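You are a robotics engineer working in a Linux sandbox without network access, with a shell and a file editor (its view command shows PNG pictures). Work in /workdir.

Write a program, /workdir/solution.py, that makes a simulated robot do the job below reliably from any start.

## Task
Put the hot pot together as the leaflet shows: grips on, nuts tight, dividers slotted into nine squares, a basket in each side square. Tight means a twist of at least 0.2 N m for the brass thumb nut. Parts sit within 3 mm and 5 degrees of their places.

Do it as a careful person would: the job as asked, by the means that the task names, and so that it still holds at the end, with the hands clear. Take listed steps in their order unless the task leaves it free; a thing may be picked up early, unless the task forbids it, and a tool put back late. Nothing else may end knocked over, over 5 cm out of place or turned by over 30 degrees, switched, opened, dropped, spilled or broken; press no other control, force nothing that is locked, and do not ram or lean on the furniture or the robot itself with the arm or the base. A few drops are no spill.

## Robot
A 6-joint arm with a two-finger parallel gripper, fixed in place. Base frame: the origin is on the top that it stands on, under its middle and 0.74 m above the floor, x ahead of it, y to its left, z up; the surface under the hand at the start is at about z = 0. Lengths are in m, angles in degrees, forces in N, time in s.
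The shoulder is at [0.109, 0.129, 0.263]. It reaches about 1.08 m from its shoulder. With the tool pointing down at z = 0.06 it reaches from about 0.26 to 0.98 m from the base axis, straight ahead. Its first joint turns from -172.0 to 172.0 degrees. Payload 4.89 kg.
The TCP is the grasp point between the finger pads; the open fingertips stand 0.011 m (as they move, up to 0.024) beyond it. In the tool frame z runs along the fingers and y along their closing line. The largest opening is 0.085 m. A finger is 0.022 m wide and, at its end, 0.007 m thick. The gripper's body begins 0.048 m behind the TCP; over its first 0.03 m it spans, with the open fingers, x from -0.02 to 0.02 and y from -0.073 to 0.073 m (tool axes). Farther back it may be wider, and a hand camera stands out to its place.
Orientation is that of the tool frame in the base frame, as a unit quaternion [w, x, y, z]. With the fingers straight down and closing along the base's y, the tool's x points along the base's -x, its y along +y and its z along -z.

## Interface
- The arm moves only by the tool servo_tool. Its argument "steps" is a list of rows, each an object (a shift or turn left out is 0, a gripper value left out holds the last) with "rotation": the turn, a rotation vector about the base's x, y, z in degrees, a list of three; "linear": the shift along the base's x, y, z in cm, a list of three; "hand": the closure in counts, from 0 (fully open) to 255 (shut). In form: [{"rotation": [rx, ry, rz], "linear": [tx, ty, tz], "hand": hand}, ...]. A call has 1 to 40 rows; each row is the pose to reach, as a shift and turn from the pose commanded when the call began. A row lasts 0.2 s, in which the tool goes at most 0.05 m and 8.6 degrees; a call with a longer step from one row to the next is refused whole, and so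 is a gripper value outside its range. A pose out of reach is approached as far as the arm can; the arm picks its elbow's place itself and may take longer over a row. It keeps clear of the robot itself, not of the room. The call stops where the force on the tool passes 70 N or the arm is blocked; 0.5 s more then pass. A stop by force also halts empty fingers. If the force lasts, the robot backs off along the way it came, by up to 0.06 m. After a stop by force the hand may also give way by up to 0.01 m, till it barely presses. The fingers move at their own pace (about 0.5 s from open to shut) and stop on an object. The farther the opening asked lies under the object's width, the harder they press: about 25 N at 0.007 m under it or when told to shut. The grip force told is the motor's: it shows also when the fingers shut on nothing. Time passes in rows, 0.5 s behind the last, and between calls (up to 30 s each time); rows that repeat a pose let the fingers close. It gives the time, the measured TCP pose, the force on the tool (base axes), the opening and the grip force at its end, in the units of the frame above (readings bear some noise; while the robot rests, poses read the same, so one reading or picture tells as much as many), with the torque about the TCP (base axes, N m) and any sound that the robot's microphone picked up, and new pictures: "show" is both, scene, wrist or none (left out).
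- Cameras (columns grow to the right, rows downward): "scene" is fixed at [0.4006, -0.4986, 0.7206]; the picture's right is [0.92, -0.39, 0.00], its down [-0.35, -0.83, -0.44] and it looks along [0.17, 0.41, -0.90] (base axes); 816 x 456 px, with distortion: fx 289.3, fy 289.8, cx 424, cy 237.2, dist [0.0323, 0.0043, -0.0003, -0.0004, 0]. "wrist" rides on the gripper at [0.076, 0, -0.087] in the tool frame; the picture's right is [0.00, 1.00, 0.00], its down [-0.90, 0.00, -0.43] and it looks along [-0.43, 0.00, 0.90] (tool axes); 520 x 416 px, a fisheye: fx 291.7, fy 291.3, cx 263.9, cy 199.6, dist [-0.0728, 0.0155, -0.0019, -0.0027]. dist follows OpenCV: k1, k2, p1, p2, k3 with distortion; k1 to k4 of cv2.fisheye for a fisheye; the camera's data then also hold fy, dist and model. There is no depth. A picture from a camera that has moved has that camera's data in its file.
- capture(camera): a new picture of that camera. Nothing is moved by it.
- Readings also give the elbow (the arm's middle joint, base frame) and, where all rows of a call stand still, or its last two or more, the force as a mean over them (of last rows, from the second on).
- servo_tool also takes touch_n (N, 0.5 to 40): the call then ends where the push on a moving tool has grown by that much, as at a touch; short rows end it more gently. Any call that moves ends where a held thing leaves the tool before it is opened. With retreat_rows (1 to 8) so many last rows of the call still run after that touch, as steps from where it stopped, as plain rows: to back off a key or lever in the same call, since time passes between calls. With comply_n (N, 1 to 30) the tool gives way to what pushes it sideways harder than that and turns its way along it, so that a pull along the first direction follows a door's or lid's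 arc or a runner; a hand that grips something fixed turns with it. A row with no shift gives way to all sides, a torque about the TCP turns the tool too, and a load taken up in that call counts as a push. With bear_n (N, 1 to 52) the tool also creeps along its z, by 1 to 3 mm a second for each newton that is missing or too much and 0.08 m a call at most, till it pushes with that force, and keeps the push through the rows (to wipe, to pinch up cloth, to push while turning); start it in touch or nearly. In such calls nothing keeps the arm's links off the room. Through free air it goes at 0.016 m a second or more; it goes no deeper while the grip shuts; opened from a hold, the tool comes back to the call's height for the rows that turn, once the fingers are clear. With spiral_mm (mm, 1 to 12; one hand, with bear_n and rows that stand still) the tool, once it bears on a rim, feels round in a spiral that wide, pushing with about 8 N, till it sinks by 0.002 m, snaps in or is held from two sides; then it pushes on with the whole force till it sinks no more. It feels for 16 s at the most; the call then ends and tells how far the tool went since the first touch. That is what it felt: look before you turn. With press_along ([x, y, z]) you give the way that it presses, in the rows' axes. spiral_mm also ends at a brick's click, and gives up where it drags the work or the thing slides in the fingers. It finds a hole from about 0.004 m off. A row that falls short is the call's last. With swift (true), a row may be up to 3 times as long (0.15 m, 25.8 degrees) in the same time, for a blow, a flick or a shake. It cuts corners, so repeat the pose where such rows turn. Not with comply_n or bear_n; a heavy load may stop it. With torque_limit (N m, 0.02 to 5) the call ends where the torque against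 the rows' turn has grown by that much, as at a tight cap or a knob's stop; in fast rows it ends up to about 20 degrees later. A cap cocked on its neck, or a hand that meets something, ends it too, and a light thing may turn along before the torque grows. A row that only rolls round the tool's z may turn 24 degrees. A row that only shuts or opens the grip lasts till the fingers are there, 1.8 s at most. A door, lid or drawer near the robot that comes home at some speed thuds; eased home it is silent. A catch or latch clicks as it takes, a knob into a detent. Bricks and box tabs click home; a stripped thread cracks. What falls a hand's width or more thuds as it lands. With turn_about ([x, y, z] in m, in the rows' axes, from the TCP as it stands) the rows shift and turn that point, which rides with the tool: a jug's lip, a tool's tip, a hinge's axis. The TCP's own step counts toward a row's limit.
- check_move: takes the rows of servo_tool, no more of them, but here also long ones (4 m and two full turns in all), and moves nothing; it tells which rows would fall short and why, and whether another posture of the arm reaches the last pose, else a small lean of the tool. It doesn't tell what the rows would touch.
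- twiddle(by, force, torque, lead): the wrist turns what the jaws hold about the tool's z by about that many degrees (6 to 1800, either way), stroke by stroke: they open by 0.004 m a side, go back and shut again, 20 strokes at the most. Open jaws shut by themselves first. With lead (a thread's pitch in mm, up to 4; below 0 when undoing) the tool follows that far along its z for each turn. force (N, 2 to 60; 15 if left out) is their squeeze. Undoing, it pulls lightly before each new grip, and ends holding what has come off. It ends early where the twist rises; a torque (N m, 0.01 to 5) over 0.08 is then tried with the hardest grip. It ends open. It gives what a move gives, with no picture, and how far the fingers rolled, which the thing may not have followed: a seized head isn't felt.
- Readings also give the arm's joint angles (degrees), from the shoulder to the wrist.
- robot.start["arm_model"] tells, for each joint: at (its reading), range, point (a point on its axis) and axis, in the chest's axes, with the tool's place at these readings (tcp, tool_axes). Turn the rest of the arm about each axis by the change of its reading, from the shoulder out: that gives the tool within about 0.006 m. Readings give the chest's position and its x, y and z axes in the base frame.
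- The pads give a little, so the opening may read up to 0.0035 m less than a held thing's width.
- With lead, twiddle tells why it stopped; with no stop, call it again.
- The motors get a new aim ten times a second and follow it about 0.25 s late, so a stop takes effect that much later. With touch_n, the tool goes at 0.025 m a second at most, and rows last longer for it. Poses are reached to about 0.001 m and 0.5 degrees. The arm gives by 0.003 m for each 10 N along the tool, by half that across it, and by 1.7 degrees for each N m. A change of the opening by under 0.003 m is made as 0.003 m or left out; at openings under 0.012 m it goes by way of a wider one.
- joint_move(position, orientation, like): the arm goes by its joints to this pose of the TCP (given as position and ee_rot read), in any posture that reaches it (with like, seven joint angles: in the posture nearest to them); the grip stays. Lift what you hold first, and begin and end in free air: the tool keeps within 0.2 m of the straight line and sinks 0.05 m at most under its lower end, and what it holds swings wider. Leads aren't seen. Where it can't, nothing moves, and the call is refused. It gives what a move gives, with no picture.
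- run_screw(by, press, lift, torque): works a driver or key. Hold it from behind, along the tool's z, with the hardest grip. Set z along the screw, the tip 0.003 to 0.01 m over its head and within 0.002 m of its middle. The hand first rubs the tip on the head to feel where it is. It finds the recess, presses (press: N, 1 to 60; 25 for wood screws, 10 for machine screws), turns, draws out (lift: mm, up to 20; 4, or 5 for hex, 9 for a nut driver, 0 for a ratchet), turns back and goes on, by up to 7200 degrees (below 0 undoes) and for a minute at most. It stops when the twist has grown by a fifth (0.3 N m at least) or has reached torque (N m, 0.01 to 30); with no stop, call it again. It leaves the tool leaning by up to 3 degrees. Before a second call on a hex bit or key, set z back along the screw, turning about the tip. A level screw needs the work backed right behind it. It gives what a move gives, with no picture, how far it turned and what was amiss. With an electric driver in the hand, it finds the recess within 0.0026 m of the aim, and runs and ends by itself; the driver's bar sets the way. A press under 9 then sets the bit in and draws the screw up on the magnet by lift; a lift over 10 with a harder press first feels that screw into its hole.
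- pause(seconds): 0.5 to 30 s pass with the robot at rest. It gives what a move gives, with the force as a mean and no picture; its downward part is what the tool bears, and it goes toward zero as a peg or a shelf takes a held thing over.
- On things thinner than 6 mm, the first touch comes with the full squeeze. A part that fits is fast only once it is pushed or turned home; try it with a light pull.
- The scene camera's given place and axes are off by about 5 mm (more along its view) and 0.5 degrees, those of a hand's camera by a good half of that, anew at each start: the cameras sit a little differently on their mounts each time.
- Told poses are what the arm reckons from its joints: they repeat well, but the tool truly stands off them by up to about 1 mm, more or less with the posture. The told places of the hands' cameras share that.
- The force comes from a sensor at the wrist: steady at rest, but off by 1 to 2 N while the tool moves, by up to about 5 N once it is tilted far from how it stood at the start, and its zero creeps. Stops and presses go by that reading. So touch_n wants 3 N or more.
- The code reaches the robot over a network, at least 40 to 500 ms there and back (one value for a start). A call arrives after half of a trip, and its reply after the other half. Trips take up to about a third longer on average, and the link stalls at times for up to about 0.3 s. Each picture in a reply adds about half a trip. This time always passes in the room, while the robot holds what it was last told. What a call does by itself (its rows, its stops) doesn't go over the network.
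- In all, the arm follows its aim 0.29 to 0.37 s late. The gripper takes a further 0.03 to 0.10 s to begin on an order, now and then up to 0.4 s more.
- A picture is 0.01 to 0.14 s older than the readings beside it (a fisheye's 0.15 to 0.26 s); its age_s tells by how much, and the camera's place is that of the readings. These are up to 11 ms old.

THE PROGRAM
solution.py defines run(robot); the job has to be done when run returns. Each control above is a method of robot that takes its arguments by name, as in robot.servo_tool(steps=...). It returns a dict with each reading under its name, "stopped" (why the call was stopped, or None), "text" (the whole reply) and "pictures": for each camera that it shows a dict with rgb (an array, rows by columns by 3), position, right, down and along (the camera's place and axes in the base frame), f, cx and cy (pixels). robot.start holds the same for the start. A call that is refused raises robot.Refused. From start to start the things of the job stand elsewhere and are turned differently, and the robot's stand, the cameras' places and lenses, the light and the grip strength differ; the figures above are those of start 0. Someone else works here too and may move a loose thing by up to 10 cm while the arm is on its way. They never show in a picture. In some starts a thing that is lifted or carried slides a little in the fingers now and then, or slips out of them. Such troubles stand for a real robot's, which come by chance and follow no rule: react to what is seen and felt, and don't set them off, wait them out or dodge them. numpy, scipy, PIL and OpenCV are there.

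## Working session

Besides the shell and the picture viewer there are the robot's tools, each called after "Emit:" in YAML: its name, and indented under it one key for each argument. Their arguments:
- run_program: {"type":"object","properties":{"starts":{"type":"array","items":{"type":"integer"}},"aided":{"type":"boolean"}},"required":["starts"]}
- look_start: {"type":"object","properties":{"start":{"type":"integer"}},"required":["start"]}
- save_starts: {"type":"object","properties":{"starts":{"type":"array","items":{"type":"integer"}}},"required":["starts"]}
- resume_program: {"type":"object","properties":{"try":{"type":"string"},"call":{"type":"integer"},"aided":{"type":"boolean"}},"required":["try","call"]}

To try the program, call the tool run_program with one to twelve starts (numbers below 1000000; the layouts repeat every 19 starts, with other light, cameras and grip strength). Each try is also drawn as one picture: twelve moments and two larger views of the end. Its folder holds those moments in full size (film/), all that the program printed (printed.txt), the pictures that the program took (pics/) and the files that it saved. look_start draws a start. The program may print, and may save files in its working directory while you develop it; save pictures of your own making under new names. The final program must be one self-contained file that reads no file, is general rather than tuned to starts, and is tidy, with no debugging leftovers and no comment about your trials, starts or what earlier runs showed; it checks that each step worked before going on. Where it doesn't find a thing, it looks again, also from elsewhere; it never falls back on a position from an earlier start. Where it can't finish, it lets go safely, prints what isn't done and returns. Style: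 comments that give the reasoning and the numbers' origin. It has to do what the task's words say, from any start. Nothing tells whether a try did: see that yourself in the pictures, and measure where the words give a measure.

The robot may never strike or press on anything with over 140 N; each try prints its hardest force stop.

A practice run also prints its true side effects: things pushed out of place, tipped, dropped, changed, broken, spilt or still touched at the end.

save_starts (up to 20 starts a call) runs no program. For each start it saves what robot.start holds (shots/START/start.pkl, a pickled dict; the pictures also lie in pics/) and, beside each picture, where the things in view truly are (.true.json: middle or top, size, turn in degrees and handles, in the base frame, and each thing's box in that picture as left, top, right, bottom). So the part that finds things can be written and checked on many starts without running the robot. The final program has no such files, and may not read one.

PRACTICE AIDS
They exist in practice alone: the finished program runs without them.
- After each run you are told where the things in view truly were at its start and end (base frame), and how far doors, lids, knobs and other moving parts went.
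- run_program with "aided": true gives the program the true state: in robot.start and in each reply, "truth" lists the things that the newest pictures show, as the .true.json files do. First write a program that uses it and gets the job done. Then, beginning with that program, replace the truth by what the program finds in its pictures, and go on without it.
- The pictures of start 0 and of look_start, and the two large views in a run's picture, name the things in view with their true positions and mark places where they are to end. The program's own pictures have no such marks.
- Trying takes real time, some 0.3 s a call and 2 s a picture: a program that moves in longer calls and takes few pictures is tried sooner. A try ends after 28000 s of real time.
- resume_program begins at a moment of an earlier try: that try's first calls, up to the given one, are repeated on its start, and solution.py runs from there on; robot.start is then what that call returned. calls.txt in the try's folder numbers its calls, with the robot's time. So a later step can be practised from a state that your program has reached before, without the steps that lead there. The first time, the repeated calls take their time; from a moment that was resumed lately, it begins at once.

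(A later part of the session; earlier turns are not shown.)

```bash
cd /workdir; cat dev/src/55_fallen.py dev/src/60_cell.py
```

```text
# ---------------------------------------------------------------------------------- fallen parts
# A part that has slipped out of the fingers may lie anywhere and any way up.

TABLE = [block((0.0, 0.0), 0.0, 0.0, 0.0, 0.0, 5.0)]
COMPASS = heading(np.arange(0.0, 360.0, 22.5))[:, :2]


def in_sight(points, eye, blocks):
    """Whether nothing of these obstacles hides each point; the last 8 mm don't count."""
    steps = np.arange(0.008, 0.12, 0.002)[:, None, None]
    return (distance(points + steps * unit(eye - points), blocks) > 0).all(0)


def patches(view, kind):
    """The pixels of each patch that has this kind's colour."""
    mask = (view.looks[PATCHES[kind][0]] > 0.4) & view.free
    labels, _ = ndimage.label(ndimage.binary_closing(mask, iterations=2))
    found = [np.transpose(pixels[::-1]) for pixels in ndimage.value_indices(labels, ignore_value=0).values()]
    return [pixels for pixels in found if len(pixels) > 25]


def size_of(kind):
    return np.linalg.norm(BODIES[kind] - MIDDLES[kind] * UP, axis=1).max()


def crossings(views, kind, spot, reach, blocks):
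    """Points near a spot, and outside these obstacles, at which the lines of sight to such
    patches in two pictures meet; those with most of the colour round them first."""
    sights = [[(view.place, view.rays(pixels.mean(0))) for pixels in patches(view, kind)] for view in views]
    points = []
    for first, second in itertools.combinations(sights, 2):
        for (a, ray_a), (b, ray_b) in itertools.product(first, second):
            s, t = np.linalg.lstsq(np.column_stack([ray_a, -ray_b]), b - a, rcond=None)[0]
            point, gap = (a + s * ray_a + b + t * ray_b) / 2, np.linalg.norm(a + s * ray_a - b - t * ray_b)
            if gap < 0.015 and -0.01 < point[2] < 0.19 and apart(point, spot) < reach and distance(point, blocks) > 0:
                points.append(point)

    def colour(point):
        round_it = point + rings((0.003, 0.0), (0.007, 0.0))[None]
        return sum(np.nansum(view.read(view.looks[PATCHES[kind][0]], round_it)) for view in views)

    points.sort(key=colour, reverse=True)
    return [p for k, p in enumerate(points) if all(np.linalg.norm(p - q) > size_of(kind) for q in points[:k])]


def cup_shows(views, basket):
    """How speckled the pictures are where a basket's perforated cup would be."""
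    x, y, z = np.meshgrid(*[np.linspace(-0.016, 0.016, 5)] * 3)
    points = basket.point(np.stack([x, y, z + BASKET_RIM / 2], -1).reshape(25, 5, 3))
    greys = [np.log(view.rgb[..., 1] + 10.0) for view in views]
    specks = [view.read(cv2.blur(np.abs(grey - cv2.medianBlur(grey, 5)), (5, 5)), points)
              for view, grey in zip(views, greys)]
    return np.median(np.nan_to_num(specks), axis=(1, 2)).mean()


# The ways in which each part comes to lie, as turns about its y and x, and how far off those it is
# at times when it leans on something. A silhouette from above hardly tells a slight lean.
LIES = {"grip": ([(0, 0), (0, 90), (40, 0), (-40, 0)], (6.0, 10.0)),
        "nut": ([(0, 0), (0, 180), (0, 90), (0, -90)], (5.0, 5.0)),
        "basket": ([(0, 0), (0, 180), (0, 90), (0, -90), (0, 45), (0, -45)], (20.0, 20.0))}


def fit_body(views, kind, middle, blocks):
    """Turns and shifts a part till it rests on something and, in each picture, its coloured body
    reaches as far every way as the patch near `middle` does. Returns the part and the share of
    those reaches that fit."""
    seen = []
    for view in views:
        spot, reach = view.project(middle), view.focal[0] * size_of(kind) / np.linalg.norm(middle - view.place)
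        near = [(np.linalg.norm(pixels - spot, axis=1).min(), pixels) for pixels in patches(view, kind)]
        gap, pixels = min(near, key=lambda pair: pair[0], default=(math.inf, None))
        if gap < reach:
            pixels = pixels[np.linalg.norm(pixels - spot, axis=1) < 2 * reach]
            seen.append((view, (pixels @ COMPASS.T).max(0) + 0.5))
    if len(seen) < 2:
        return None, 0.0
    blocks = [b for b in blocks if distance(middle, [b]) < 0.11] + TABLE
    lies, leans = LIES[kind]

    def misses(part):
        body = part.point(BODIES[kind])
        miss = np.concatenate([(view.project(body) @ COMPASS.T).max(0) - reaches for view, reaches in seen])
        return miss - np.tanh(miss).mean()             # blur makes all patches a little too wide or narrow

    def costs(part, soft):
        # A patch is often too small, being partly hidden or in deep shade, but seldom too large.
        # A basket may also lie on its stem, which is not among its points.
        miss = misses(part) / soft
        resting = distance(part.skin, blocks).min() / (0.004 if kind == "basket" else 0.001) / soft
        return np.append(softened(miss) * np.where(miss < 0, 1.5, 1.0), 3.0 * softened(resting))

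    def settled(part):
        scale, state = spread(0.02, 0.02, 0.02, *leans, 0.0 if kind in ROUND_KINDS else 30.0), np.zeros(6)
        for soft in (4.0, 1.0):
            fitted = least_squares(lambda x: np.append(costs(part.nudged(x * scale), soft), 2.0 * softened(x / 2.0)), state,
                                   max_nfev=20)
            state = fitted.x
        part = part.nudged(state * scale)
        return 2 * fitted.cost - (1500.0 * cup_shows(views, part) if kind == "basket" else 0.0), part

    fits = []
    for lie in lies:
        turns = Rotation.from_euler("ZYX", [(yaw, *lie) for yaw in range(0, 180, 15)], degrees=True).as_matrix()
        fits.append(settled(min((centred(kind, middle, axes) for axes in turns),
                                key=lambda part: (softened(misses(part) / 4.0) ** 2).sum())))
    part = min(fits, key=lambda pair: pair[0])[1]
    note('body', part, part.tilt, len(seen), [(round(c), round(p.tilt)) for c, p in fits])  #DBG
    return part, (np.abs(misses(part)) < 2.0).sum() / (len(COMPASS) * max(3, len(seen)))


class Edges:
    """Where several pictures show edges, by their direction. A divider mirrors what is round it,
    so it has no colour to be known by."""
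    BINS = 12

    def __init__(self, views, known):
        self.views, self.maps = views, []
        for view in views:
            image = np.log(cv2.GaussianBlur(view.rgb, (0, 0), 0.8) + 20.0)
            image = np.stack([image.mean(-1), 2.0 * image @ np.float32(NOT_GREEN)], -1)
            slope_y, slope_x = np.gradient(image, axis=(0, 1))
            blind = cv2.dilate((~view.free).astype(np.uint8), np.ones((5, 5), np.uint8))
            for divider in known:
                rim = view.project(divider.point(DIVIDER_RIM[0])).round().astype(np.int32)
                cv2.polylines(blind, [rim], True, 1, 5)
            maps = []
            for c, s, _ in heading(np.arange(self.BINS) * 180.0 / self.BINS):
                clean = np.abs(slope_y * c - slope_x * s) - 1.5 * np.abs(slope_x * c + slope_y * s)
                strength = np.sqrt(ramp(clean.max(-1), 0.005, 0.09)) * (blind == 0)
                maps.append(cv2.GaussianBlur(strength.astype(np.float32), (0, 0), 0.8))
            self.maps.append(np.array(maps))

    def along(self, points, directions, exact=False, weights=None):
        """How plainly, in the mean over the pictures, an edge runs through each point that way."""
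        values = []
        for view, maps in zip(self.views, self.maps):
            pixels = view.project(points)
            turn = bearing(view.project(points + 0.001 * directions) - pixels)
            index = [np.round(turn * self.BINS / 180.0) % self.BINS, pixels[..., 1], pixels[..., 0]]
            values.append(ndimage.map_coordinates(maps, index, order=int(exact)))
        return np.average(values, 0, weights)

    def score(self, divider):
        return self.along(divider.point(DIVIDER_RIM[0]), DIVIDER_RIM[1] @ divider.axes.T, exact=True).mean()

    def strokes(self, view):
        """The lines of sight to both ends of each straight piece of edge in a picture."""
        images = (view.rgb.mean(-1) * 1.2, 128.0 + 3.0 * view.rgb @ NOT_GREEN)
        found = [cv2.createLineSegmentDetector().detect(np.clip(image, 0, 255).astype(np.uint8))[0] for image in images]
        ends = np.vstack([np.zeros((0, 1, 4)), *(lines for lines in found if lines is not None)]).reshape(-1, 2, 2)
        return view.rays(ends[np.linalg.norm(ends[:, 0] - ends[:, 1], axis=1) > 22])

    def lines(self, spot, reach):
        """The plainest straight edges in space near a spot, as (middle, direction). The plane
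        through a stroke in one picture cuts that through a stroke in another."""
        middles, directions = [], []
        for (a, rays_a), (b, rays_b) in itertools.permutations([(v.place, self.strokes(v)) for v in self.views], 2):
            normals = unit(np.cross(rays_b[:, 0], rays_b[:, 1]))
            facing = np.einsum("iek,jk->ije", rays_a, normals) + 1e-9
            ends = a + rays_a[:, None] * ((normals @ (b - a))[None, :, None] / facing)[..., None]
            middle, direction = ends.mean(2), unit(ends[:, :, 1] - ends[:, :, 0])
            sight = unit(middle - b)
            inside = np.einsum("ijk,jk->ij", sight, unit(rays_b.sum(1))) > (rays_b[:, 0] * rays_b[:, 1]).sum(1)
            good = (inside & (np.abs(direction[..., 2]) < 0.65) & (np.abs(middle[..., 2] - 0.06) < 0.07)
                    & (np.linalg.norm((middle - spot)[..., :2], axis=-1) < reach))
            middles.append(middle[good])
            directions.append(direction[good])
        middles, directions = np.vstack(middles), np.vstack(directions)
        steps = np.linspace(-0.06, 0.06, 13)[:, None, None]
        scores = self.along(middles + steps * directions, directions).mean(0)
        lines = []
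        while len(lines) < 40 and scores.max(initial=0.0) > 0.15:
            middle, direction = middles[scores.argmax()], directions[scores.argmax()]
            lines.append((middle, direction))
            scores[(np.linalg.norm(np.cross(middles - middle, direction), axis=1) < 0.005)
                   & (np.abs(directions @ direction) > 0.998)] = 0.0
        return lines

    def plate_on(self, middle, direction):
        """The divider that fits best with one of its long edges on this line."""
        side = unit(np.cross(UP, direction))
        c, s, _ = heading(np.arange(0.0, 360.0, 2.0)).T
        ups = c[:, None] * side + s[:, None] * np.cross(direction, side)
        ups = ups[middle[2] + DIVIDER_HEIGHT * ups[:, 2] > -0.006]
        steps = np.linspace(-0.07, 0.07, 15)[:, None, None]
        up = ups[self.along(middle + DIVIDER_HEIGHT * ups + steps * direction, direction).mean(0).argmax()]
        axes = np.column_stack([direction, np.cross(up, direction), up])
        places = middle + np.arange(-0.1, 0.1, 0.0015)[:, None] * direction
        scores = self.along(places[:, None] + DIVIDER_RIM[0] @ axes.T, DIVIDER_RIM[1] @ axes.T).mean(1)
        return Thing("divider", places[scores.argmax()], axes)

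    def settled(self, divider):
        scale = spread(0.002, 0.002, 0.002, 3.0, 1.0, 1.0)
        step = minimize(lambda x: -self.score(divider.nudged(x * scale)), np.zeros(6), method="Nelder-Mead",
                        options={"initial_simplex": np.vstack([np.zeros(6), np.eye(6)]), "xatol": 0.05, "maxfev": 250}).x
        return divider.nudged(step * scale)

    def slots(self, divider):
        """How plainly slots show in a divider's upper half, by the pictures that see its faces."""
        weights = [(unit(view.place - divider.middle) @ divider.axes[:, 1]) ** 4 + 1e-6 for view in self.views]

        def edges_at(*offsets):
            points = itertools.product(np.add.outer([SLOT_X, -SLOT_X], offsets).ravel(), [0.0], np.linspace(0.034, 0.054, 8))
            return self.along(divider.point(list(points)), divider.axes[:, 2], True, weights).mean()

        return edges_at(-0.0014, 0.0014) - edges_at(-0.009, 0.009)


def divider_rim():
    """Points round a divider, short of its chamfers, and the edge's direction at each."""
    x, z = DIVIDER_HALF, DIVIDER_HEIGHT
    edges = [((0.005 - x, 0, 0), (x - 0.005, 0, 0), 24), ((x, 0, 0.005), (x, 0, z - 0.005), 10),
             ((x - 0.005, 0, z), (0.005 - x, 0, z), 24), ((-x, 0, z - 0.005), (-x, 0, 0.005), 10)]
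    return (np.vstack([np.linspace(a, b, count) for a, b, count in edges]),
            np.vstack([np.tile(unit(np.subtract(b, a)), (count, 1)) for a, b, count in edges]))


DIVIDER_RIM = divider_rim()


def fit_plate(views, spot, reach, known, blocks):
    """The divider near a spot that is none of the known ones, with its slots towards its own z,
    and how plainly it shows."""
    edges = Edges(views, known)

    def worth(divider):
        sunk = np.clip(-distance(divider.skin, blocks + TABLE) - 0.003, 0.0, 0.005).mean()
        return edges.score(divider) - 100.0 * sunk

    rough = sorted((edges.plate_on(*line) for line in edges.lines(spot, reach)), key=worth)[-5:]
    if not rough:
        return None, 0.0
    best = max((edges.settled(divider) for divider in rough), key=worth)
    note('plate', best, best.tilt, [worth(d) for d in rough], worth(best), edges.slots(best), edges.slots(best.flipped()))  #DBG
    return max((best, best.flipped()), key=edges.slots), worth(best)


# ---------------------------------------------------------------------------------- the bench

CAMERA = np.array([0.076, 0.0, -0.087])        # the hand camera in the tool's axes
OVER_ALL = 0.40                                # a TCP height that clears even the leaflet
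OVER_PARTS = KNOB_TOP + 0.02                   # what travels lower may meet a basket that was moved
TURNS = np.array([0, 20, -20, 45, -45, 90, -90, 135, -135, 180])    # to try, the smallest first


class Bench:
    """What is known of the things on the table, and moving and looking among them."""

    def __init__(self, robot):
        self.robot = robot
        self.arm = Arm(robot)
        self.pot = self.leaflet = self.rack = None
        self.overview = []         # the first pictures of the table
        self.parts = []            # grips, nuts and baskets that stand on the table
        self.racked = []           # the dividers in the rack
        self.filled = []           # the pot's seats that have their parts
        self.stray = None          # a part that lies anywhere else, any way up
        self.held = None           # in the tool's axes

    def fitted(self, *kinds):
        return [seat.on(self.pot)[0] for seat in self.filled if seat.kind in kinds]

    def blocks(self, but=()):
        things = [self.pot, self.leaflet, self.rack, *self.parts, *self.fitted("basket")]
        return ([b for thing in things if thing and thing not in but for b in blocks_of(thing)]
                + ([block_round(self.stray)] if self.stray and self.stray not in but else []))

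    def details(self):
        """The same obstacles, but with the pot and the rack piece by piece, and without the stray."""
        things = [self.leaflet, *self.parts, *self.racked, *self.fitted(*SKINS)]
        return ([b for thing in things if thing for b in blocks_of(thing)]
                + [b for thing in (self.pot, self.rack) if thing for b in details_of(thing)])

    def balls(self):
        hand = hand_balls(self.arm.opening)
        return np.vstack([hand, load_balls(self.held)]) if self.held else hand

    def way(self, start, goal, balls):
        hang = max((balls[:, 3] - balls[:, :3] @ tool_axes(pose)[2]).max() for pose in (start, goal))
        return route(start, goal, balls, self.blocks(), OVER_PARTS + hang)

    def travel(self, goals):
        """Goes to the first of these poses that the arm can get to; returns its index."""
        goals = np.array(goals)
        balls = self.balls()
        for index in np.flatnonzero(clearance(goals, balls, self.blocks()) > 0.002):
            rows = self.way(self.arm.pose, goals[index], balls)
            if rows is not None:
                self.arm.follow(rows)
                return index
        raise NoWay("the arm has no free way there")

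    def look_at(self, target, away, yaws=None, tilts=(0, 15, 30, 45), easiest_first=False):
        """A picture of a point from `away`, with the first of these tilts and yaws that the arm
        can get to."""
        now = self.arm.pose[3]
        if yaws is None:
            yaws = now + TURNS
        elif easiest_first:
            yaws = sorted(yaws, key=lambda yaw: abs(wrap(yaw - now)))
        goals = []
        for tilt, yaw in itertools.product(tilts, yaws):
            # The camera looks 25 degrees ahead of the fingers, which hide the picture's lower
            # half; so the target is put 10 degrees above the picture's middle.
            pose = make_pose(target, yaw, tilt - 15.0)
            sight = heading(yaw) * math.sin(math.radians(tilt)) - UP * math.cos(math.radians(tilt))
            goals.append(shifted(pose, -away * sight - tool_axes(pose) @ CAMERA))
        self.travel(goals)
        return self.arm.look()

    def look_round(self, point):
        """Four pictures from above a point, which show the table to about 0.55 m round it."""
        swing = posture(make_pose(point, 0.0)[None])[1][0]
        views = []
        for turn in (-135, -45, 45, 135):
            self.travel([make_pose(point, swing + turn)])
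            views.append(self.arm.look())
        return views

    def rise(self):
        """Goes up from the start pose. Far round to its right, the arm also has to swing forward
        to get its elbow past the pole."""
        start = to_polar(self.arm.pose)
        for swing in range(0, 45, 5):
            rows = polar_path([start, above(start + [0, swing, 0, 0, 0, 0], OVER_ALL)])
            if is_free(rows, self.arm.pose, self.balls(), [], 0.015):
                self.arm.follow(rows)
                return

    def survey(self):
        """Finds the pot, the leaflet and the parts, and the true mount of the hand camera."""
        self.rise()
        self.arm.jaws(0.085)
        views = self.find_pot()
        for _, place, yaw in spot_leaflets(views, self.pot.place)[:1]:
            self.leaflet = upright("leaflet", place, yaw)

        # Pictures from two heights tell the camera's shift on its mount from its tilt, and those
        # with the pot far to one side tell its roll. As told, the camera is 3 mm off, and the
        # grips' holes have 0.6 mm of play. The room to stand aside is along the leaflet.
        facing = self.leaflet.yaw if self.leaflet else bearing(self.pot.place)
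        stations = [(turn, side) for turn, sides in ((0, (-1, 0, 1)), (180, (1, 0, -1))) for side in sides]
        for turn, side in stations:
            spot = self.pot.point([0, 0, 0.06]) + 0.2 * side * heading(facing + 90.0)
            try:
                views.append(self.look_at(spot, 0.28, facing + turn + TURNS, (15, 0, 30)))
            except NoWay:
                continue           # the other stations will do
        self.pot, share, self.arm.mount = fit(views, self.pot, ON_TABLE, (12, 6, 3, 2), calibrate=True)
        note('calib', self.pot, share, self.arm.mount[:3] * 1e3, np.degrees(self.arm.mount[3:]), self.leaflet)  #DBG
        self.arm.find_bias()
        note('bias', self.arm.bias * 1e3)  #DBG
        if share < 0.45:
            raise Trouble("the pot's outline does not fit the pictures")
        self.overview = views
        self.update_parts(views, self.pot.place, 0.62)

    def find_pot(self):
        """A pot in plain sight scores over 0.5, other things under 0.45. The arm only moves over
        a sure one, or else over the best ones that it saw from where it started."""
        room = (SHOULDER, 0.9)
        found = spot_pots([View(self.robot.capture(camera="scene")["pictures"]["scene"])], *room)
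        if not found or found[0][0] < 0.55:
            found = sorted(found + spot_pots(self.look_round(self.arm.point), *room), key=lambda f: -f[0])
        for _, place, _ in found[:4]:
            views = self.look_round(place + OVER_ALL * UP)
            for score, place, yaw in spot_pots(views, place, 0.35)[:1]:
                note('pot', score, found[0][0])  #DBG
                if score > 0.5:
                    self.pot = upright("pot", place, yaw)
                    return views
        raise Trouble("the pot was not found")

    def update_parts(self, views, centre, half):
        """Takes over what these pictures show within `half` of a point, and forgets things that
        they ought to show there but do not."""
        def in_sight(thing):
            top = thing.point([0, 0, PATCHES[thing.kind][1]])[None, None]
            return apart(thing.place, centre) < half - 0.01 and any(
                np.isfinite(view.read(view.rgb[..., 0], top)).all() for view in views)

        fixed = [b for thing in (self.pot, self.leaflet) if thing for b in blocks_of(thing)]
        if not self.rack or apart(self.rack.place, centre) < half:
            # Its dividers hide much of the rack, so its colour gives its place only within 4 cm.
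            for _, place, _ in spot_parts(views, "rack", centre, half, fixed)[:1]:
                if not self.rack or apart(place, self.rack.place) > 0.05:
                    self.rack = upright("rack", place, self.rack.yaw if self.rack else 0.0)
        if self.rack:
            fixed.append(block(self.rack.place, 0.0, 0.0, 0.0, RACK_TOP, 0.1))
        for kind in LOOSE_KINDS:
            elsewhere = [part.point(BODIES[kind]) for part in (*self.fitted(kind), self.stray) if part and part.kind == kind]
            found = spot_parts([view.without(elsewhere) for view in views], kind, centre, half, fixed)
            note('spot', kind, [(round(s, 2), *p[:2].round(3).tolist(), int(y)) for s, p, y in found])  #DBG
            seen = [upright(kind, place, yaw) for _, place, yaw in found]
            self.parts = seen + [part for part in self.parts if part.kind != kind or not (
                in_sight(part) or any(apart(part.place, other.place) < 0.025 for other in seen))]
        note('rack', self.rack)  #DBG

    def table_pieces(self):
        """Spots round the pot from which, together, the whole table within reach shows."""
        spots = [self.pot.point(radius * heading(turn + 45 * radius))
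                 for radius, turn in itertools.product((0.25, 0.5), range(0, 360, 45))]
        blocks = STAND + (blocks_of(self.leaflet) if self.leaflet else [])
        return [spot for spot in spots if distance(spot, blocks) > 0.03 and apart(spot, SHOULDER) < 1.05]

    def search(self, found):
        """Looks over the table, piece by piece, till `found()` holds; tells whether it does."""
        for spot in self.table_pieces():
            if found():
                break
            try:
                self.update_parts([self.look_at(spot, 0.38)], spot, 0.25)
            except NoWay:
                continue           # out of the arm's reach; the other pieces overlap it
        return found()
```

```bash
cd /workdir; cat dev/src/70_take.py dev/src/80_put.py
```

```text
# ---------------------------------------------------------------------------------- taking things

# Where each kind is pinched: the height on it, and how far the fingertips go past that point. On
# flat things this leaves them 3 to 4 mm over the table.
PINCH = {"grip": (0.010, 0.0055), "nut": (0.011, 0.0055), "basket": (0.094, 0.013), "divider": (0.046, 0.012)}
HOVER = 0.07                                   # from here the open jaws frame a thing in the picture

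# The pads leave a thing free along its x. It may also slide downward in them, and pivot a little.
IN_JAWS = spread(0.005, 0.001, 0.00002, 0.2, 0.02, 0.7)
SLIDING = spread(0.0002, 0.0002, 0.005, 0.3, 1.0, 0.7)


class Grasp:
    def __init__(self, thing, turn, pitch, width, opening, cost):
        height, past = PINCH[thing.kind]
        if height < 0.02:
            height += 0.009 * abs(math.sin(math.radians(pitch)))     # a leaning pad's corner dips
        yaw = thing.yaw + turn
        pinch = make_pose(thing.point([0, 0, height]), yaw, pitch)
        self.pose = shifted(pinch, (past - finger_reach(width)) * tool_axes(pinch)[:, 2])
        self.turn, self.pitch, self.width, self.opening, self.cost = turn, pitch, width, opening, cost
        self.thing = thing
        self.posed = upright(thing.kind, thing.place, yaw) if thing.kind in ROUND_KINDS else thing

    def on(self, thing):
        return Grasp(thing, self.turn, self.pitch, self.width, self.opening, self.cost)


def grasps(thing):
    """Ways to take a thing. Leaning gains reach and gets round neighbours; it costs more towards
    the camera's side, where the camera comes low and sees the thing at a slant."""
    leans = {0: 0.0, -15: 1.0, -30: 2.0, 15: 2.0, -45: 3.5, 30: 4.0}
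    if thing.kind == "divider":
        leans = {-20: 0.0, -30: 1.0}           # so that the camera sees its near end
        jaws = [(0, 0.002, 0.016, 0.0)]
    elif thing.kind == "grip":
        jaws = [(0, 2 * GRIP_HALF[1], 0.046, 0.0), (90, 2 * GRIP_HALF[0], 0.085, 3.0)]
    else:
        width = 2 * (NUT_RADIUS if thing.kind == "nut" else KNOB_RADIUS)
        jaws = [(turn, width, 0.042, 0.0) for turn in range(0, 180, 15)]
    return [Grasp(thing, turn + flip, pitch, width, opening, cost + leans[pitch])
            for turn, width, opening, cost in jaws for flip in (0, 180) for pitch in leans]


def in_tool(thing, pose):
    axes = tool_axes(pose)
    return Thing(thing.kind, (thing.place - pose[:3]) @ axes, axes.T @ thing.axes)


def tool_pose(held, seat):
    """The tool pose that brings a held thing onto its seat."""
    axes = seat.axes @ held.axes.T
    return pose_of(seat.place - axes @ held.place, axes)


class Picker(Bench):
    """Takes things from the table and keeps track of how they lie in the jaws."""

    def turning(self, poses):
        """How far the wrist has to turn to each pose, in half turns."""
        now = to_polar(self.arm.pose)[3]
        return np.array([abs(to_polar(pose)[3] - now) for pose in poses]) / 180.0

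    def seat_costs(self, held, opening, seats):
        """For each of these seats, how awkward it is to bring a thing held like this there."""
        poses = np.array([tool_pose(held, seat) for seat in seats])
        balls = hand_balls(opening)
        body = balls[balls[:, 2] < -0.03]
        gaps = np.min([clearance(poses, body, self.blocks()), clearance(poses, balls, self.blocks(but=[self.pot])),
                       clearance(raised(poses, 0.09), balls, self.blocks())], axis=0)
        return np.where(gaps > 0.001, 100.0 * np.maximum(0.0, 0.02 - gaps) + self.turning(poses), np.inf)

    def best_grasp(self, things, seats, blocks_for):
        """The easiest grasp on any of these things with which it can also be put in place."""
        options = []
        for thing in things:
            blocks = blocks_for(thing)
            for opening, group in itertools.groupby(grasps(thing), lambda grasp: grasp.opening):
                group = list(group)
                poses = np.array([grasp.pose for grasp in group])
                gaps = np.min([clearance(raised(poses, lift), hand_balls(opening), blocks)
                               for lift in (0.0, HOVER / 2, HOVER, 0.13)], axis=0)
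                costs = 250.0 * np.maximum(0.0, 0.015 - gaps) + self.turning(poses)
                options += [(grasp.cost + cost, grasp) for grasp, cost, gap in zip(group, costs, gaps) if gap > 0.002]
        for _, grasp in sorted(options, key=lambda option: option[0]):
            held = in_tool(grasp.posed, grasp.pose)
            if not seats or np.isfinite(self.seat_costs(held, grasp.width + 0.012, seats)).any():
                return grasp
        return None

    def close_on(self, grasp):
        """Comes down from the hover pose, shuts the jaws and checks what they hold by its width."""
        if self.arm.feel(grasp.pose, 8.0, pace=0.005):
            self.arm.straight(raised(self.arm.pose, HOVER))
            raise Astray(f"the hand met something on its way down to the {grasp.thing.kind}", grasp.thing.place)
        self.arm.settle_on(grasp.pose)
        self.width = self.arm.jaws(0.0)
        note('grasp', grasp.thing, grasp.turn, grasp.pitch, self.width, self.arm.pose)  #DBG
        if not -min(0.004, grasp.width / 2) < self.width - grasp.width < 0.003:
            self.arm.jaws(grasp.opening)
            self.arm.straight(raised(grasp.pose, HOVER))
            raise Astray(f"the jaws shut to {self.width * 1000:.1f} mm, which is no {grasp.thing.kind}", grasp.thing.place)
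        # The pads bring the thing into their middle and into line with them.
        held = in_tool(grasp.posed, self.arm.pose)
        planned = in_tool(grasp.posed, grasp.pose)
        self.held = Thing(held.kind, held.place * [1, 0, 1], planned.axes)

    def fetch_part(self, kind, seats):
        """Picks up a grip, a nut or a basket. Since things may be moved at any time, it is looked
        at from above with its neighbours, and once more between the open jaws."""
        def of_kind():
            return [part for part in self.parts if part.kind == kind]

        def choose():
            return self.best_grasp(of_kind(), seats, lambda part: self.blocks(but=[part]))

        looked, doubts = None, 0
        for _ in range(10):
            if not self.search(of_kind):
                raise Astray(f"no {kind} stands on the table", self.pot.place)
            grasp = choose()
            spot = (grasp.thing if grasp else of_kind()[0]).place
            if looked is None or apart(spot, looked) > 0.03:
                yaws = grasp.pose[3] + TURNS if grasp else None
                self.update_parts([self.look_at(spot, 0.33, yaws)], spot, 0.2)
                looked = spot
                continue
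            if not grasp:
                break
            self.arm.jaws(grasp.opening)
            self.travel([raised(grasp.pose, HOVER)])
            seen, share, _ = fit([self.arm.look()], grasp.posed, ON_TABLE, (14, 6, 3))
            note('hover', seen, share, (seen.place - grasp.thing.place) * 1e3)  #DBG
            if share < 0.4:
                looked, doubts = None, doubts + 1
                if doubts > 2:
                    break
                continue
            grasp.thing.place = seen.place * [1, 1, 0]
            if kind not in ROUND_KINDS:
                grasp.thing.axes = level_axes(seen.yaw)
            if apart(seen.place, spot) < 0.006:
                self.parts.remove(grasp.thing)
                self.close_on(grasp.on(grasp.thing))
                self.held = self.seen_in_jaws(self.arm.look(), IN_JAWS)[0]
                self.arm.straight(raised(self.arm.pose, 0.11))
                return
        self.parts = [part for part in self.parts if apart(part.place, spot) > 0.015]
        raise Astray(f"the {kind} does not stand so that it can be taken as usual", spot)

    def find_dividers(self):
        """The dividers in the rack, each with whether its slots are up."""
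        for _ in range(4):
            if not self.search(lambda: self.rack):
                raise Trouble("the rack is nowhere to be seen")
            aim = self.rack
            self.arm.jaws(0.085)
            view = self.look_at(aim.place + RACK_TOP * UP, 0.28, aim.yaw + np.array([0, 180, 90, -90]),
                                easiest_first=True)
            self.update_parts([view], aim.place, 0.2)
            dividers = []
            for _, place, yaw in spot_dividers([view], self.rack.place):
                divider = upright("divider", place + (RACK_TOP - DIVIDER_HEIGHT) * UP, yaw)
                shift, plain = divider_shift(view, divider)
                divider = divider.moved(np.array([shift, 0, 0, 0, 0, 0]))
                note('divider', divider, plain, slot_depth(view, divider))  #DBG
                if plain > 0.3:
                    dividers.append((divider, slot_depth(view, divider) > 0.2))    # about 0.5 or 0
            if dividers:
                self.racked = [divider for divider, _ in dividers]
                self.rack = rack_under(self.racked, self.rack.place)
                if apart(self.rack.place, aim.place) < 0.04 and abs(wrap(self.rack.yaw - aim.yaw, 90.0)) < 20:
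                    return dividers
        self.racked = []
        raise Astray("no divider stands in the rack", self.rack.place)

    def take_divider(self, grasp):
        """Tells whether the divider was still in its place."""
        self.arm.jaws(grasp.opening)
        self.travel([raised(grasp.pose, HOVER)])
        shift, plain = divider_shift(self.arm.look(), grasp.thing, ends=(near_end(grasp.thing, self.arm.axes),))
        note('hover', shift * 1e3, plain)  #DBG
        if plain < 0.3 or abs(shift) > 0.004:
            return False
        self.racked.remove(grasp.thing)
        self.close_on(grasp)
        return True

    def fetch_divider(self, slots_up, seats):
        for _ in range(4):
            dividers = self.find_dividers()
            wanted = [divider for divider, up in dividers if up == slots_up]
            if not wanted:
                raise Astray(f"the rack holds no divider with its slots {'up' if slots_up else 'down'}", self.rack.place)

            def blocks_for(divider):
                return self.blocks(but=[self.rack]) + [
                    b for other, _ in dividers if other is not divider for b in blocks_of(other)]

            grasp = self.best_grasp(wanted, seats, blocks_for)
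            if not grasp:
                raise Trouble("the dividers stand out of reach")
            if self.take_divider(grasp):
                self.arm.straight(raised(self.arm.pose, 0.11))
                return
        raise Trouble("the dividers did not stay where they were seen")

    def load(self, held):
        """A held thing in the base frame."""
        return Thing(held.kind, self.arm.point + self.arm.axes @ held.place, self.arm.axes @ held.axes)

    def seen_in_jaws(self, view, leeway, lower=0.0):
        """How the held thing lies by this picture, and how well that fits. Where it fits badly,
        what was thought before stands."""
        if abs(self.held.axes[1, 0]) > 0.7:                # held by its ends
            leeway = leeway[[1, 0, 2, 4, 3, 5]]
        load = self.load(self.held)
        load.place[2] -= lower
        seen, share, _ = fit([view], load, leeway, (10, 5, 2))
        seen = in_tool(seen, self.arm.pose)
        pivot = Rotation.from_matrix(seen.axes @ self.held.axes.T).as_rotvec() * [0, 1, 0]
        note('load', seen.kind, lower, (seen.place - self.held.place) * 1e3, np.degrees(pivot[1]), share)  #DBG
        if share < 0.4:
            return self.held, 0.0
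        return Thing(seen.kind, seen.place * [1, 0, 1], Rotation.from_rotvec(pivot).as_matrix() @ self.held.axes), share

    def see_slide(self, view):
        """Follows a held grip that has slid down in the jaws."""
        seen, _ = max((self.seen_in_jaws(view, SLIDING, lower) for lower in (0.0, 0.005)), key=lambda fitted: fitted[1])
        if np.linalg.norm(seen.place - self.held.place) > 0.001:
            note('SLID')  #DBG
            self.held = seen


def rack_under(dividers, near):
    """The rack that has these dividers in its slots, and lies nearest to a rough place."""
    yaw = dividers[0].yaw + np.median([wrap(divider.yaw - dividers[0].yaw, 180.0) for divider in dividers])
    along, across, _ = (np.array([divider.place - near for divider in dividers]) @ level_axes(yaw)).T
    middles = [across.min() - slot for slot in RACK_SLOTS]
    middle = min(middles, key=lambda m: abs(m) + 10.0 * max(0.0, across.max() - m - RACK_SLOTS[-1] - 0.01))
    return upright("rack", near + level_axes(yaw) @ [np.median(along), middle, 0.0], yaw)


def near_end(divider, axes):
    """The sign of the divider's end that lies on the camera's side of the tool."""
    return int(np.sign(divider.axes[:, 0] @ axes[:, 0]))


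# ---------------------------------------------------------------------------------- fitting

NUT_REST = 0.0775                              # the nut slides this low on the stud before it bites

# The height of a thing's foot from which it is felt down, with room for a slide in the jaws.
LEAD_IN = {"grip": STUD_TOP + 0.012, "nut": STUD_TOP + 0.012, "divider": RIM_TOP + 0.016, "basket": RIM_TOP + 0.016}
# So close to its seat's height a thing can't be standing on an edge any more, and may have slid
# by as much. A grip may slide by more than that, so the camera has to follow it.
NEARLY_DOWN = {"grip": 0.003, "nut": 0.005, "divider": 0.018, "basket": 0.022}


class Seat:
    """A part's place in the pot's own axes, and the turns in which it fits there."""

    def __init__(self, kind, place, turns, slots_up=False):
        self.kind, self.place, self.turns, self.slots_up = kind, np.array(place), turns, slots_up

    def on(self, pot):
        return [upright(self.kind, pot.point(self.place), pot.yaw + turn) for turn in self.turns]


class Fitter(Picker):
    """Puts held things in their places on the pot."""

    def see_pot(self, views):
        """Follows the pot, which slides when it is worked on; tells whether the pictures fit it."""
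        pot, share, _ = fit(views, self.pot, ON_TABLE)
        note('pot', pot, share, (pot.place - self.pot.place) * 1e3)  #DBG
        if share < 0.4 or apart(pot.place, self.pot.place) > 0.015:
            return False
        self.pot.place, self.pot.axes = pot.place * [1, 1, 0], level_axes(pot.yaw)
        return True

    def look_into_pot(self, *yaws):
        """Measures the pot from above its middle. The camera's errors drop out between opposite
        yaws, and also with the one yaw that the hand will have at work."""
        away = 0.31 if self.held and self.held.kind == "basket" else 0.26
        for _ in range(3):
            views = [self.look_at(self.pot.point([0, 0, 0.06]), away, yaw + TURNS, (15, 0, 30)) for yaw in yaws]
            if self.see_pot(views):
                return views
            for _, place, turn in spot_pots(views, self.pot.place, 0.15)[:1]:
                pot = upright(self.pot.kind, place, self.pot.yaw + wrap(turn - self.pot.yaw, 180.0))
                self.pot = fit(views, pot, ON_TABLE, (14, 6, 3))[0]
        raise Trouble("the pot is not where it was")

    def pot_stands(self, view):
        """Checks the pot in a picture from just over a seat. Over a lug too little of it shows
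        for a measurement, but enough to tell that it was moved."""
        if self.held.kind in ("divider", "basket"):
            return self.see_pot([view])
        pot, share, _ = fit([view], self.pot, ON_TABLE)
        note('pot stands', share, (pot.place - self.pot.place) * 1e3)  #DBG
        return share > 0.4 and apart(pot.place, self.pot.place) < 0.008

    def press_down(self, height, force=6.0):
        """Feels straight down to a little under a height, and tells whether it met anything. A
        brush with a chamfer on the way doesn't end it."""
        for _ in range(3):
            before = self.arm.point[2]
            if not self.arm.feel(make_pose([*self.arm.point[:2], height - 0.007], *self.arm.pose[3:]), force):
                return False
            note('lowered', (self.arm.point[2] - height) * 1e3, self.arm.reading['ft_force'])  #DBG
            if self.arm.point[2] < height + 0.002 or before - self.arm.point[2] < 0.003:
                break
        return True

    def lower(self, seat):
        """Feels the held thing down to its seat, and round for it if it stands on an edge."""
        def height():
            return tool_pose(self.held, seat)[2]

        for on_edge in (False, True):
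            if on_edge:
                self.arm.servo([{}] * 5, bear_n=10.0, spiral_mm=2.5, press_along=[0, 0, -1])
                note('spiral', (self.arm.pose - tool_pose(self.held, seat))[:3] * 1e3, [l for l in self.arm.reading['text'].split('\n') if 'went' in l])  #DBG
                self.arm.straight(raised(self.arm.pose, 0.001))
            if not self.press_down(height()):
                return False
            if seat.kind == "grip" and self.arm.point[2] > height() + NEARLY_DOWN[seat.kind]:
                self.see_slide(self.arm.look())
            if self.arm.point[2] < height() + NEARLY_DOWN[seat.kind]:
                return True
        return False

    def put(self, seat):
        """Brings the held thing onto its seat, and still holds it."""
        lift = LEAD_IN[seat.kind] - seat.place[2]
        for again in range(4):
            costs = self.seat_costs(self.held, self.width + 0.012, seat.on(self.pot))
            choice = costs.argmin()
            if costs[choice] == np.inf:
                raise Trouble(f"the hand cannot get to the {seat.kind}'s place")

            def lead_in():
                return raised(tool_pose(self.held, seat.on(self.pot)[choice]), lift)

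            if again:
                self.look_into_pot(lead_in()[3])
            self.travel([lead_in()])
            view = self.arm.look()
            if not again and not self.pot_stands(view):
                continue
            if seat.kind == "grip":
                self.see_slide(view)
            self.arm.settle_on(lead_in())
            if self.lower(seat.on(self.pot)[choice]):
                return
            self.arm.straight(raised(self.arm.pose, lead_in()[2] - self.arm.point[2]))
        raise Trouble(f"the {seat.kind} does not go into its place")

    def let_go(self):
        """Opens just far enough to come free, and backs away upward."""
        self.held = None
        self.arm.jaws(min(0.085, max(self.width + 0.010, 0.014)))
        self.arm.straight(raised(self.arm.pose, HOVER))

    def top_is_at(self, point):
        """Presses lightly on a point with a fingertip, and tells whether it is met at its height."""
        self.arm.jaws(0.0)
        taps = [make_pose(point - 0.003 * heading(yaw + 90.0) + finger_reach(0.0) * UP, yaw)
                for yaw in self.arm.pose[3] + TURNS]
        tap = taps[self.travel([raised(tap, 0.035) for tap in taps])]
        met = self.press_down(tap[2]) and abs(self.arm.point[2] - tap[2]) < 0.0025
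        self.arm.straight(raised(tap, HOVER))
        return met

    def sits(self, seat):
        """Checks a part that was just let go of, by sight or by touch."""
        wanted = seat.on(self.pot)[0]
        if seat.kind == "divider":
            return self.top_is_at(wanted.point([0, 0, DIVIDER_HEIGHT]))
        if seat.kind == "nut":
            return True            # taking it anew to turn it will tell
        if seat.kind == "basket":
            wanted.kind = "knob"   # the steel cup hardly shows against the pot
        seen, share, _ = fit([self.arm.look()], wanted, ON_TABLE, (10, 5, 2))
        note('sits', seat.kind, share, (seen.place - wanted.place) * 1e3)  #DBG
        return share > 0.35 and apart(seen.place, wanted.place) < 0.002

    def tighten(self, seat):
        """Turns down the nut that sits on this stud. It runs 5.5 mm on a 1 mm thread, after up to
        a turn to catch it. The stop at 0.25 N m is a quarter more than is asked and about all
        that a weak grip holds; fingers that slip on the tight nut still work it a little tighter."""
        grasps = [Grasp(nut, 0, 0, 2 * NUT_RADIUS, 0.036, 0.0) for nut in seat.on(self.pot)]
        grasps.sort(key=lambda grasp: self.turning([grasp.pose])[0])
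        self.arm.jaws(grasps[0].opening)
        grasp = grasps[self.travel([raised(grasp.pose, HOVER) for grasp in grasps])]
        self.close_on(grasp)
        self.held = None
        lowest = grasp.pose[2] - (NUT_REST + NUT_HEIGHT - NUT_TOP)
        for torque in [0.25] * 8 + [0.22] * 3:
            lead = 1.0 if self.arm.point[2] > lowest + 0.0015 else 0.01    # no lower than the nut goes
            stop = self.arm.take(self.robot.twiddle(by=720, force=15, torque=torque, lead=lead))["stopped"] or ""
            note('twiddle', self.arm.pose[2:4] * [1e3, 1], [l for l in self.arm.reading['text'].split('\n')[12:]], [(t['centre'], t['yaw']) for t in self.arm.reading.get('truth', []) if 'nut' in t['name'] and t['centre'][2] > 0.05])  #DBG
            if "torque" in stop:
                self.arm.take(self.robot.twiddle(by=90, force=15, torque=0.32, lead=0.01))
                note('twiddle', [l for l in self.arm.reading['text'].split('\n')[12:]])  #DBG
                break
            if self.arm.point[2] < lowest - 0.001:
                self.arm.straight(raised(self.arm.pose, lowest - self.arm.point[2]))
        self.arm.straight(raised(self.arm.pose, HOVER))
        if "torque" not in stop or not self.top_is_at(self.pot.point([*seat.place[:2], NUT_TOP])):
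            raise Trouble("the nut does not come tight on its grip")
```

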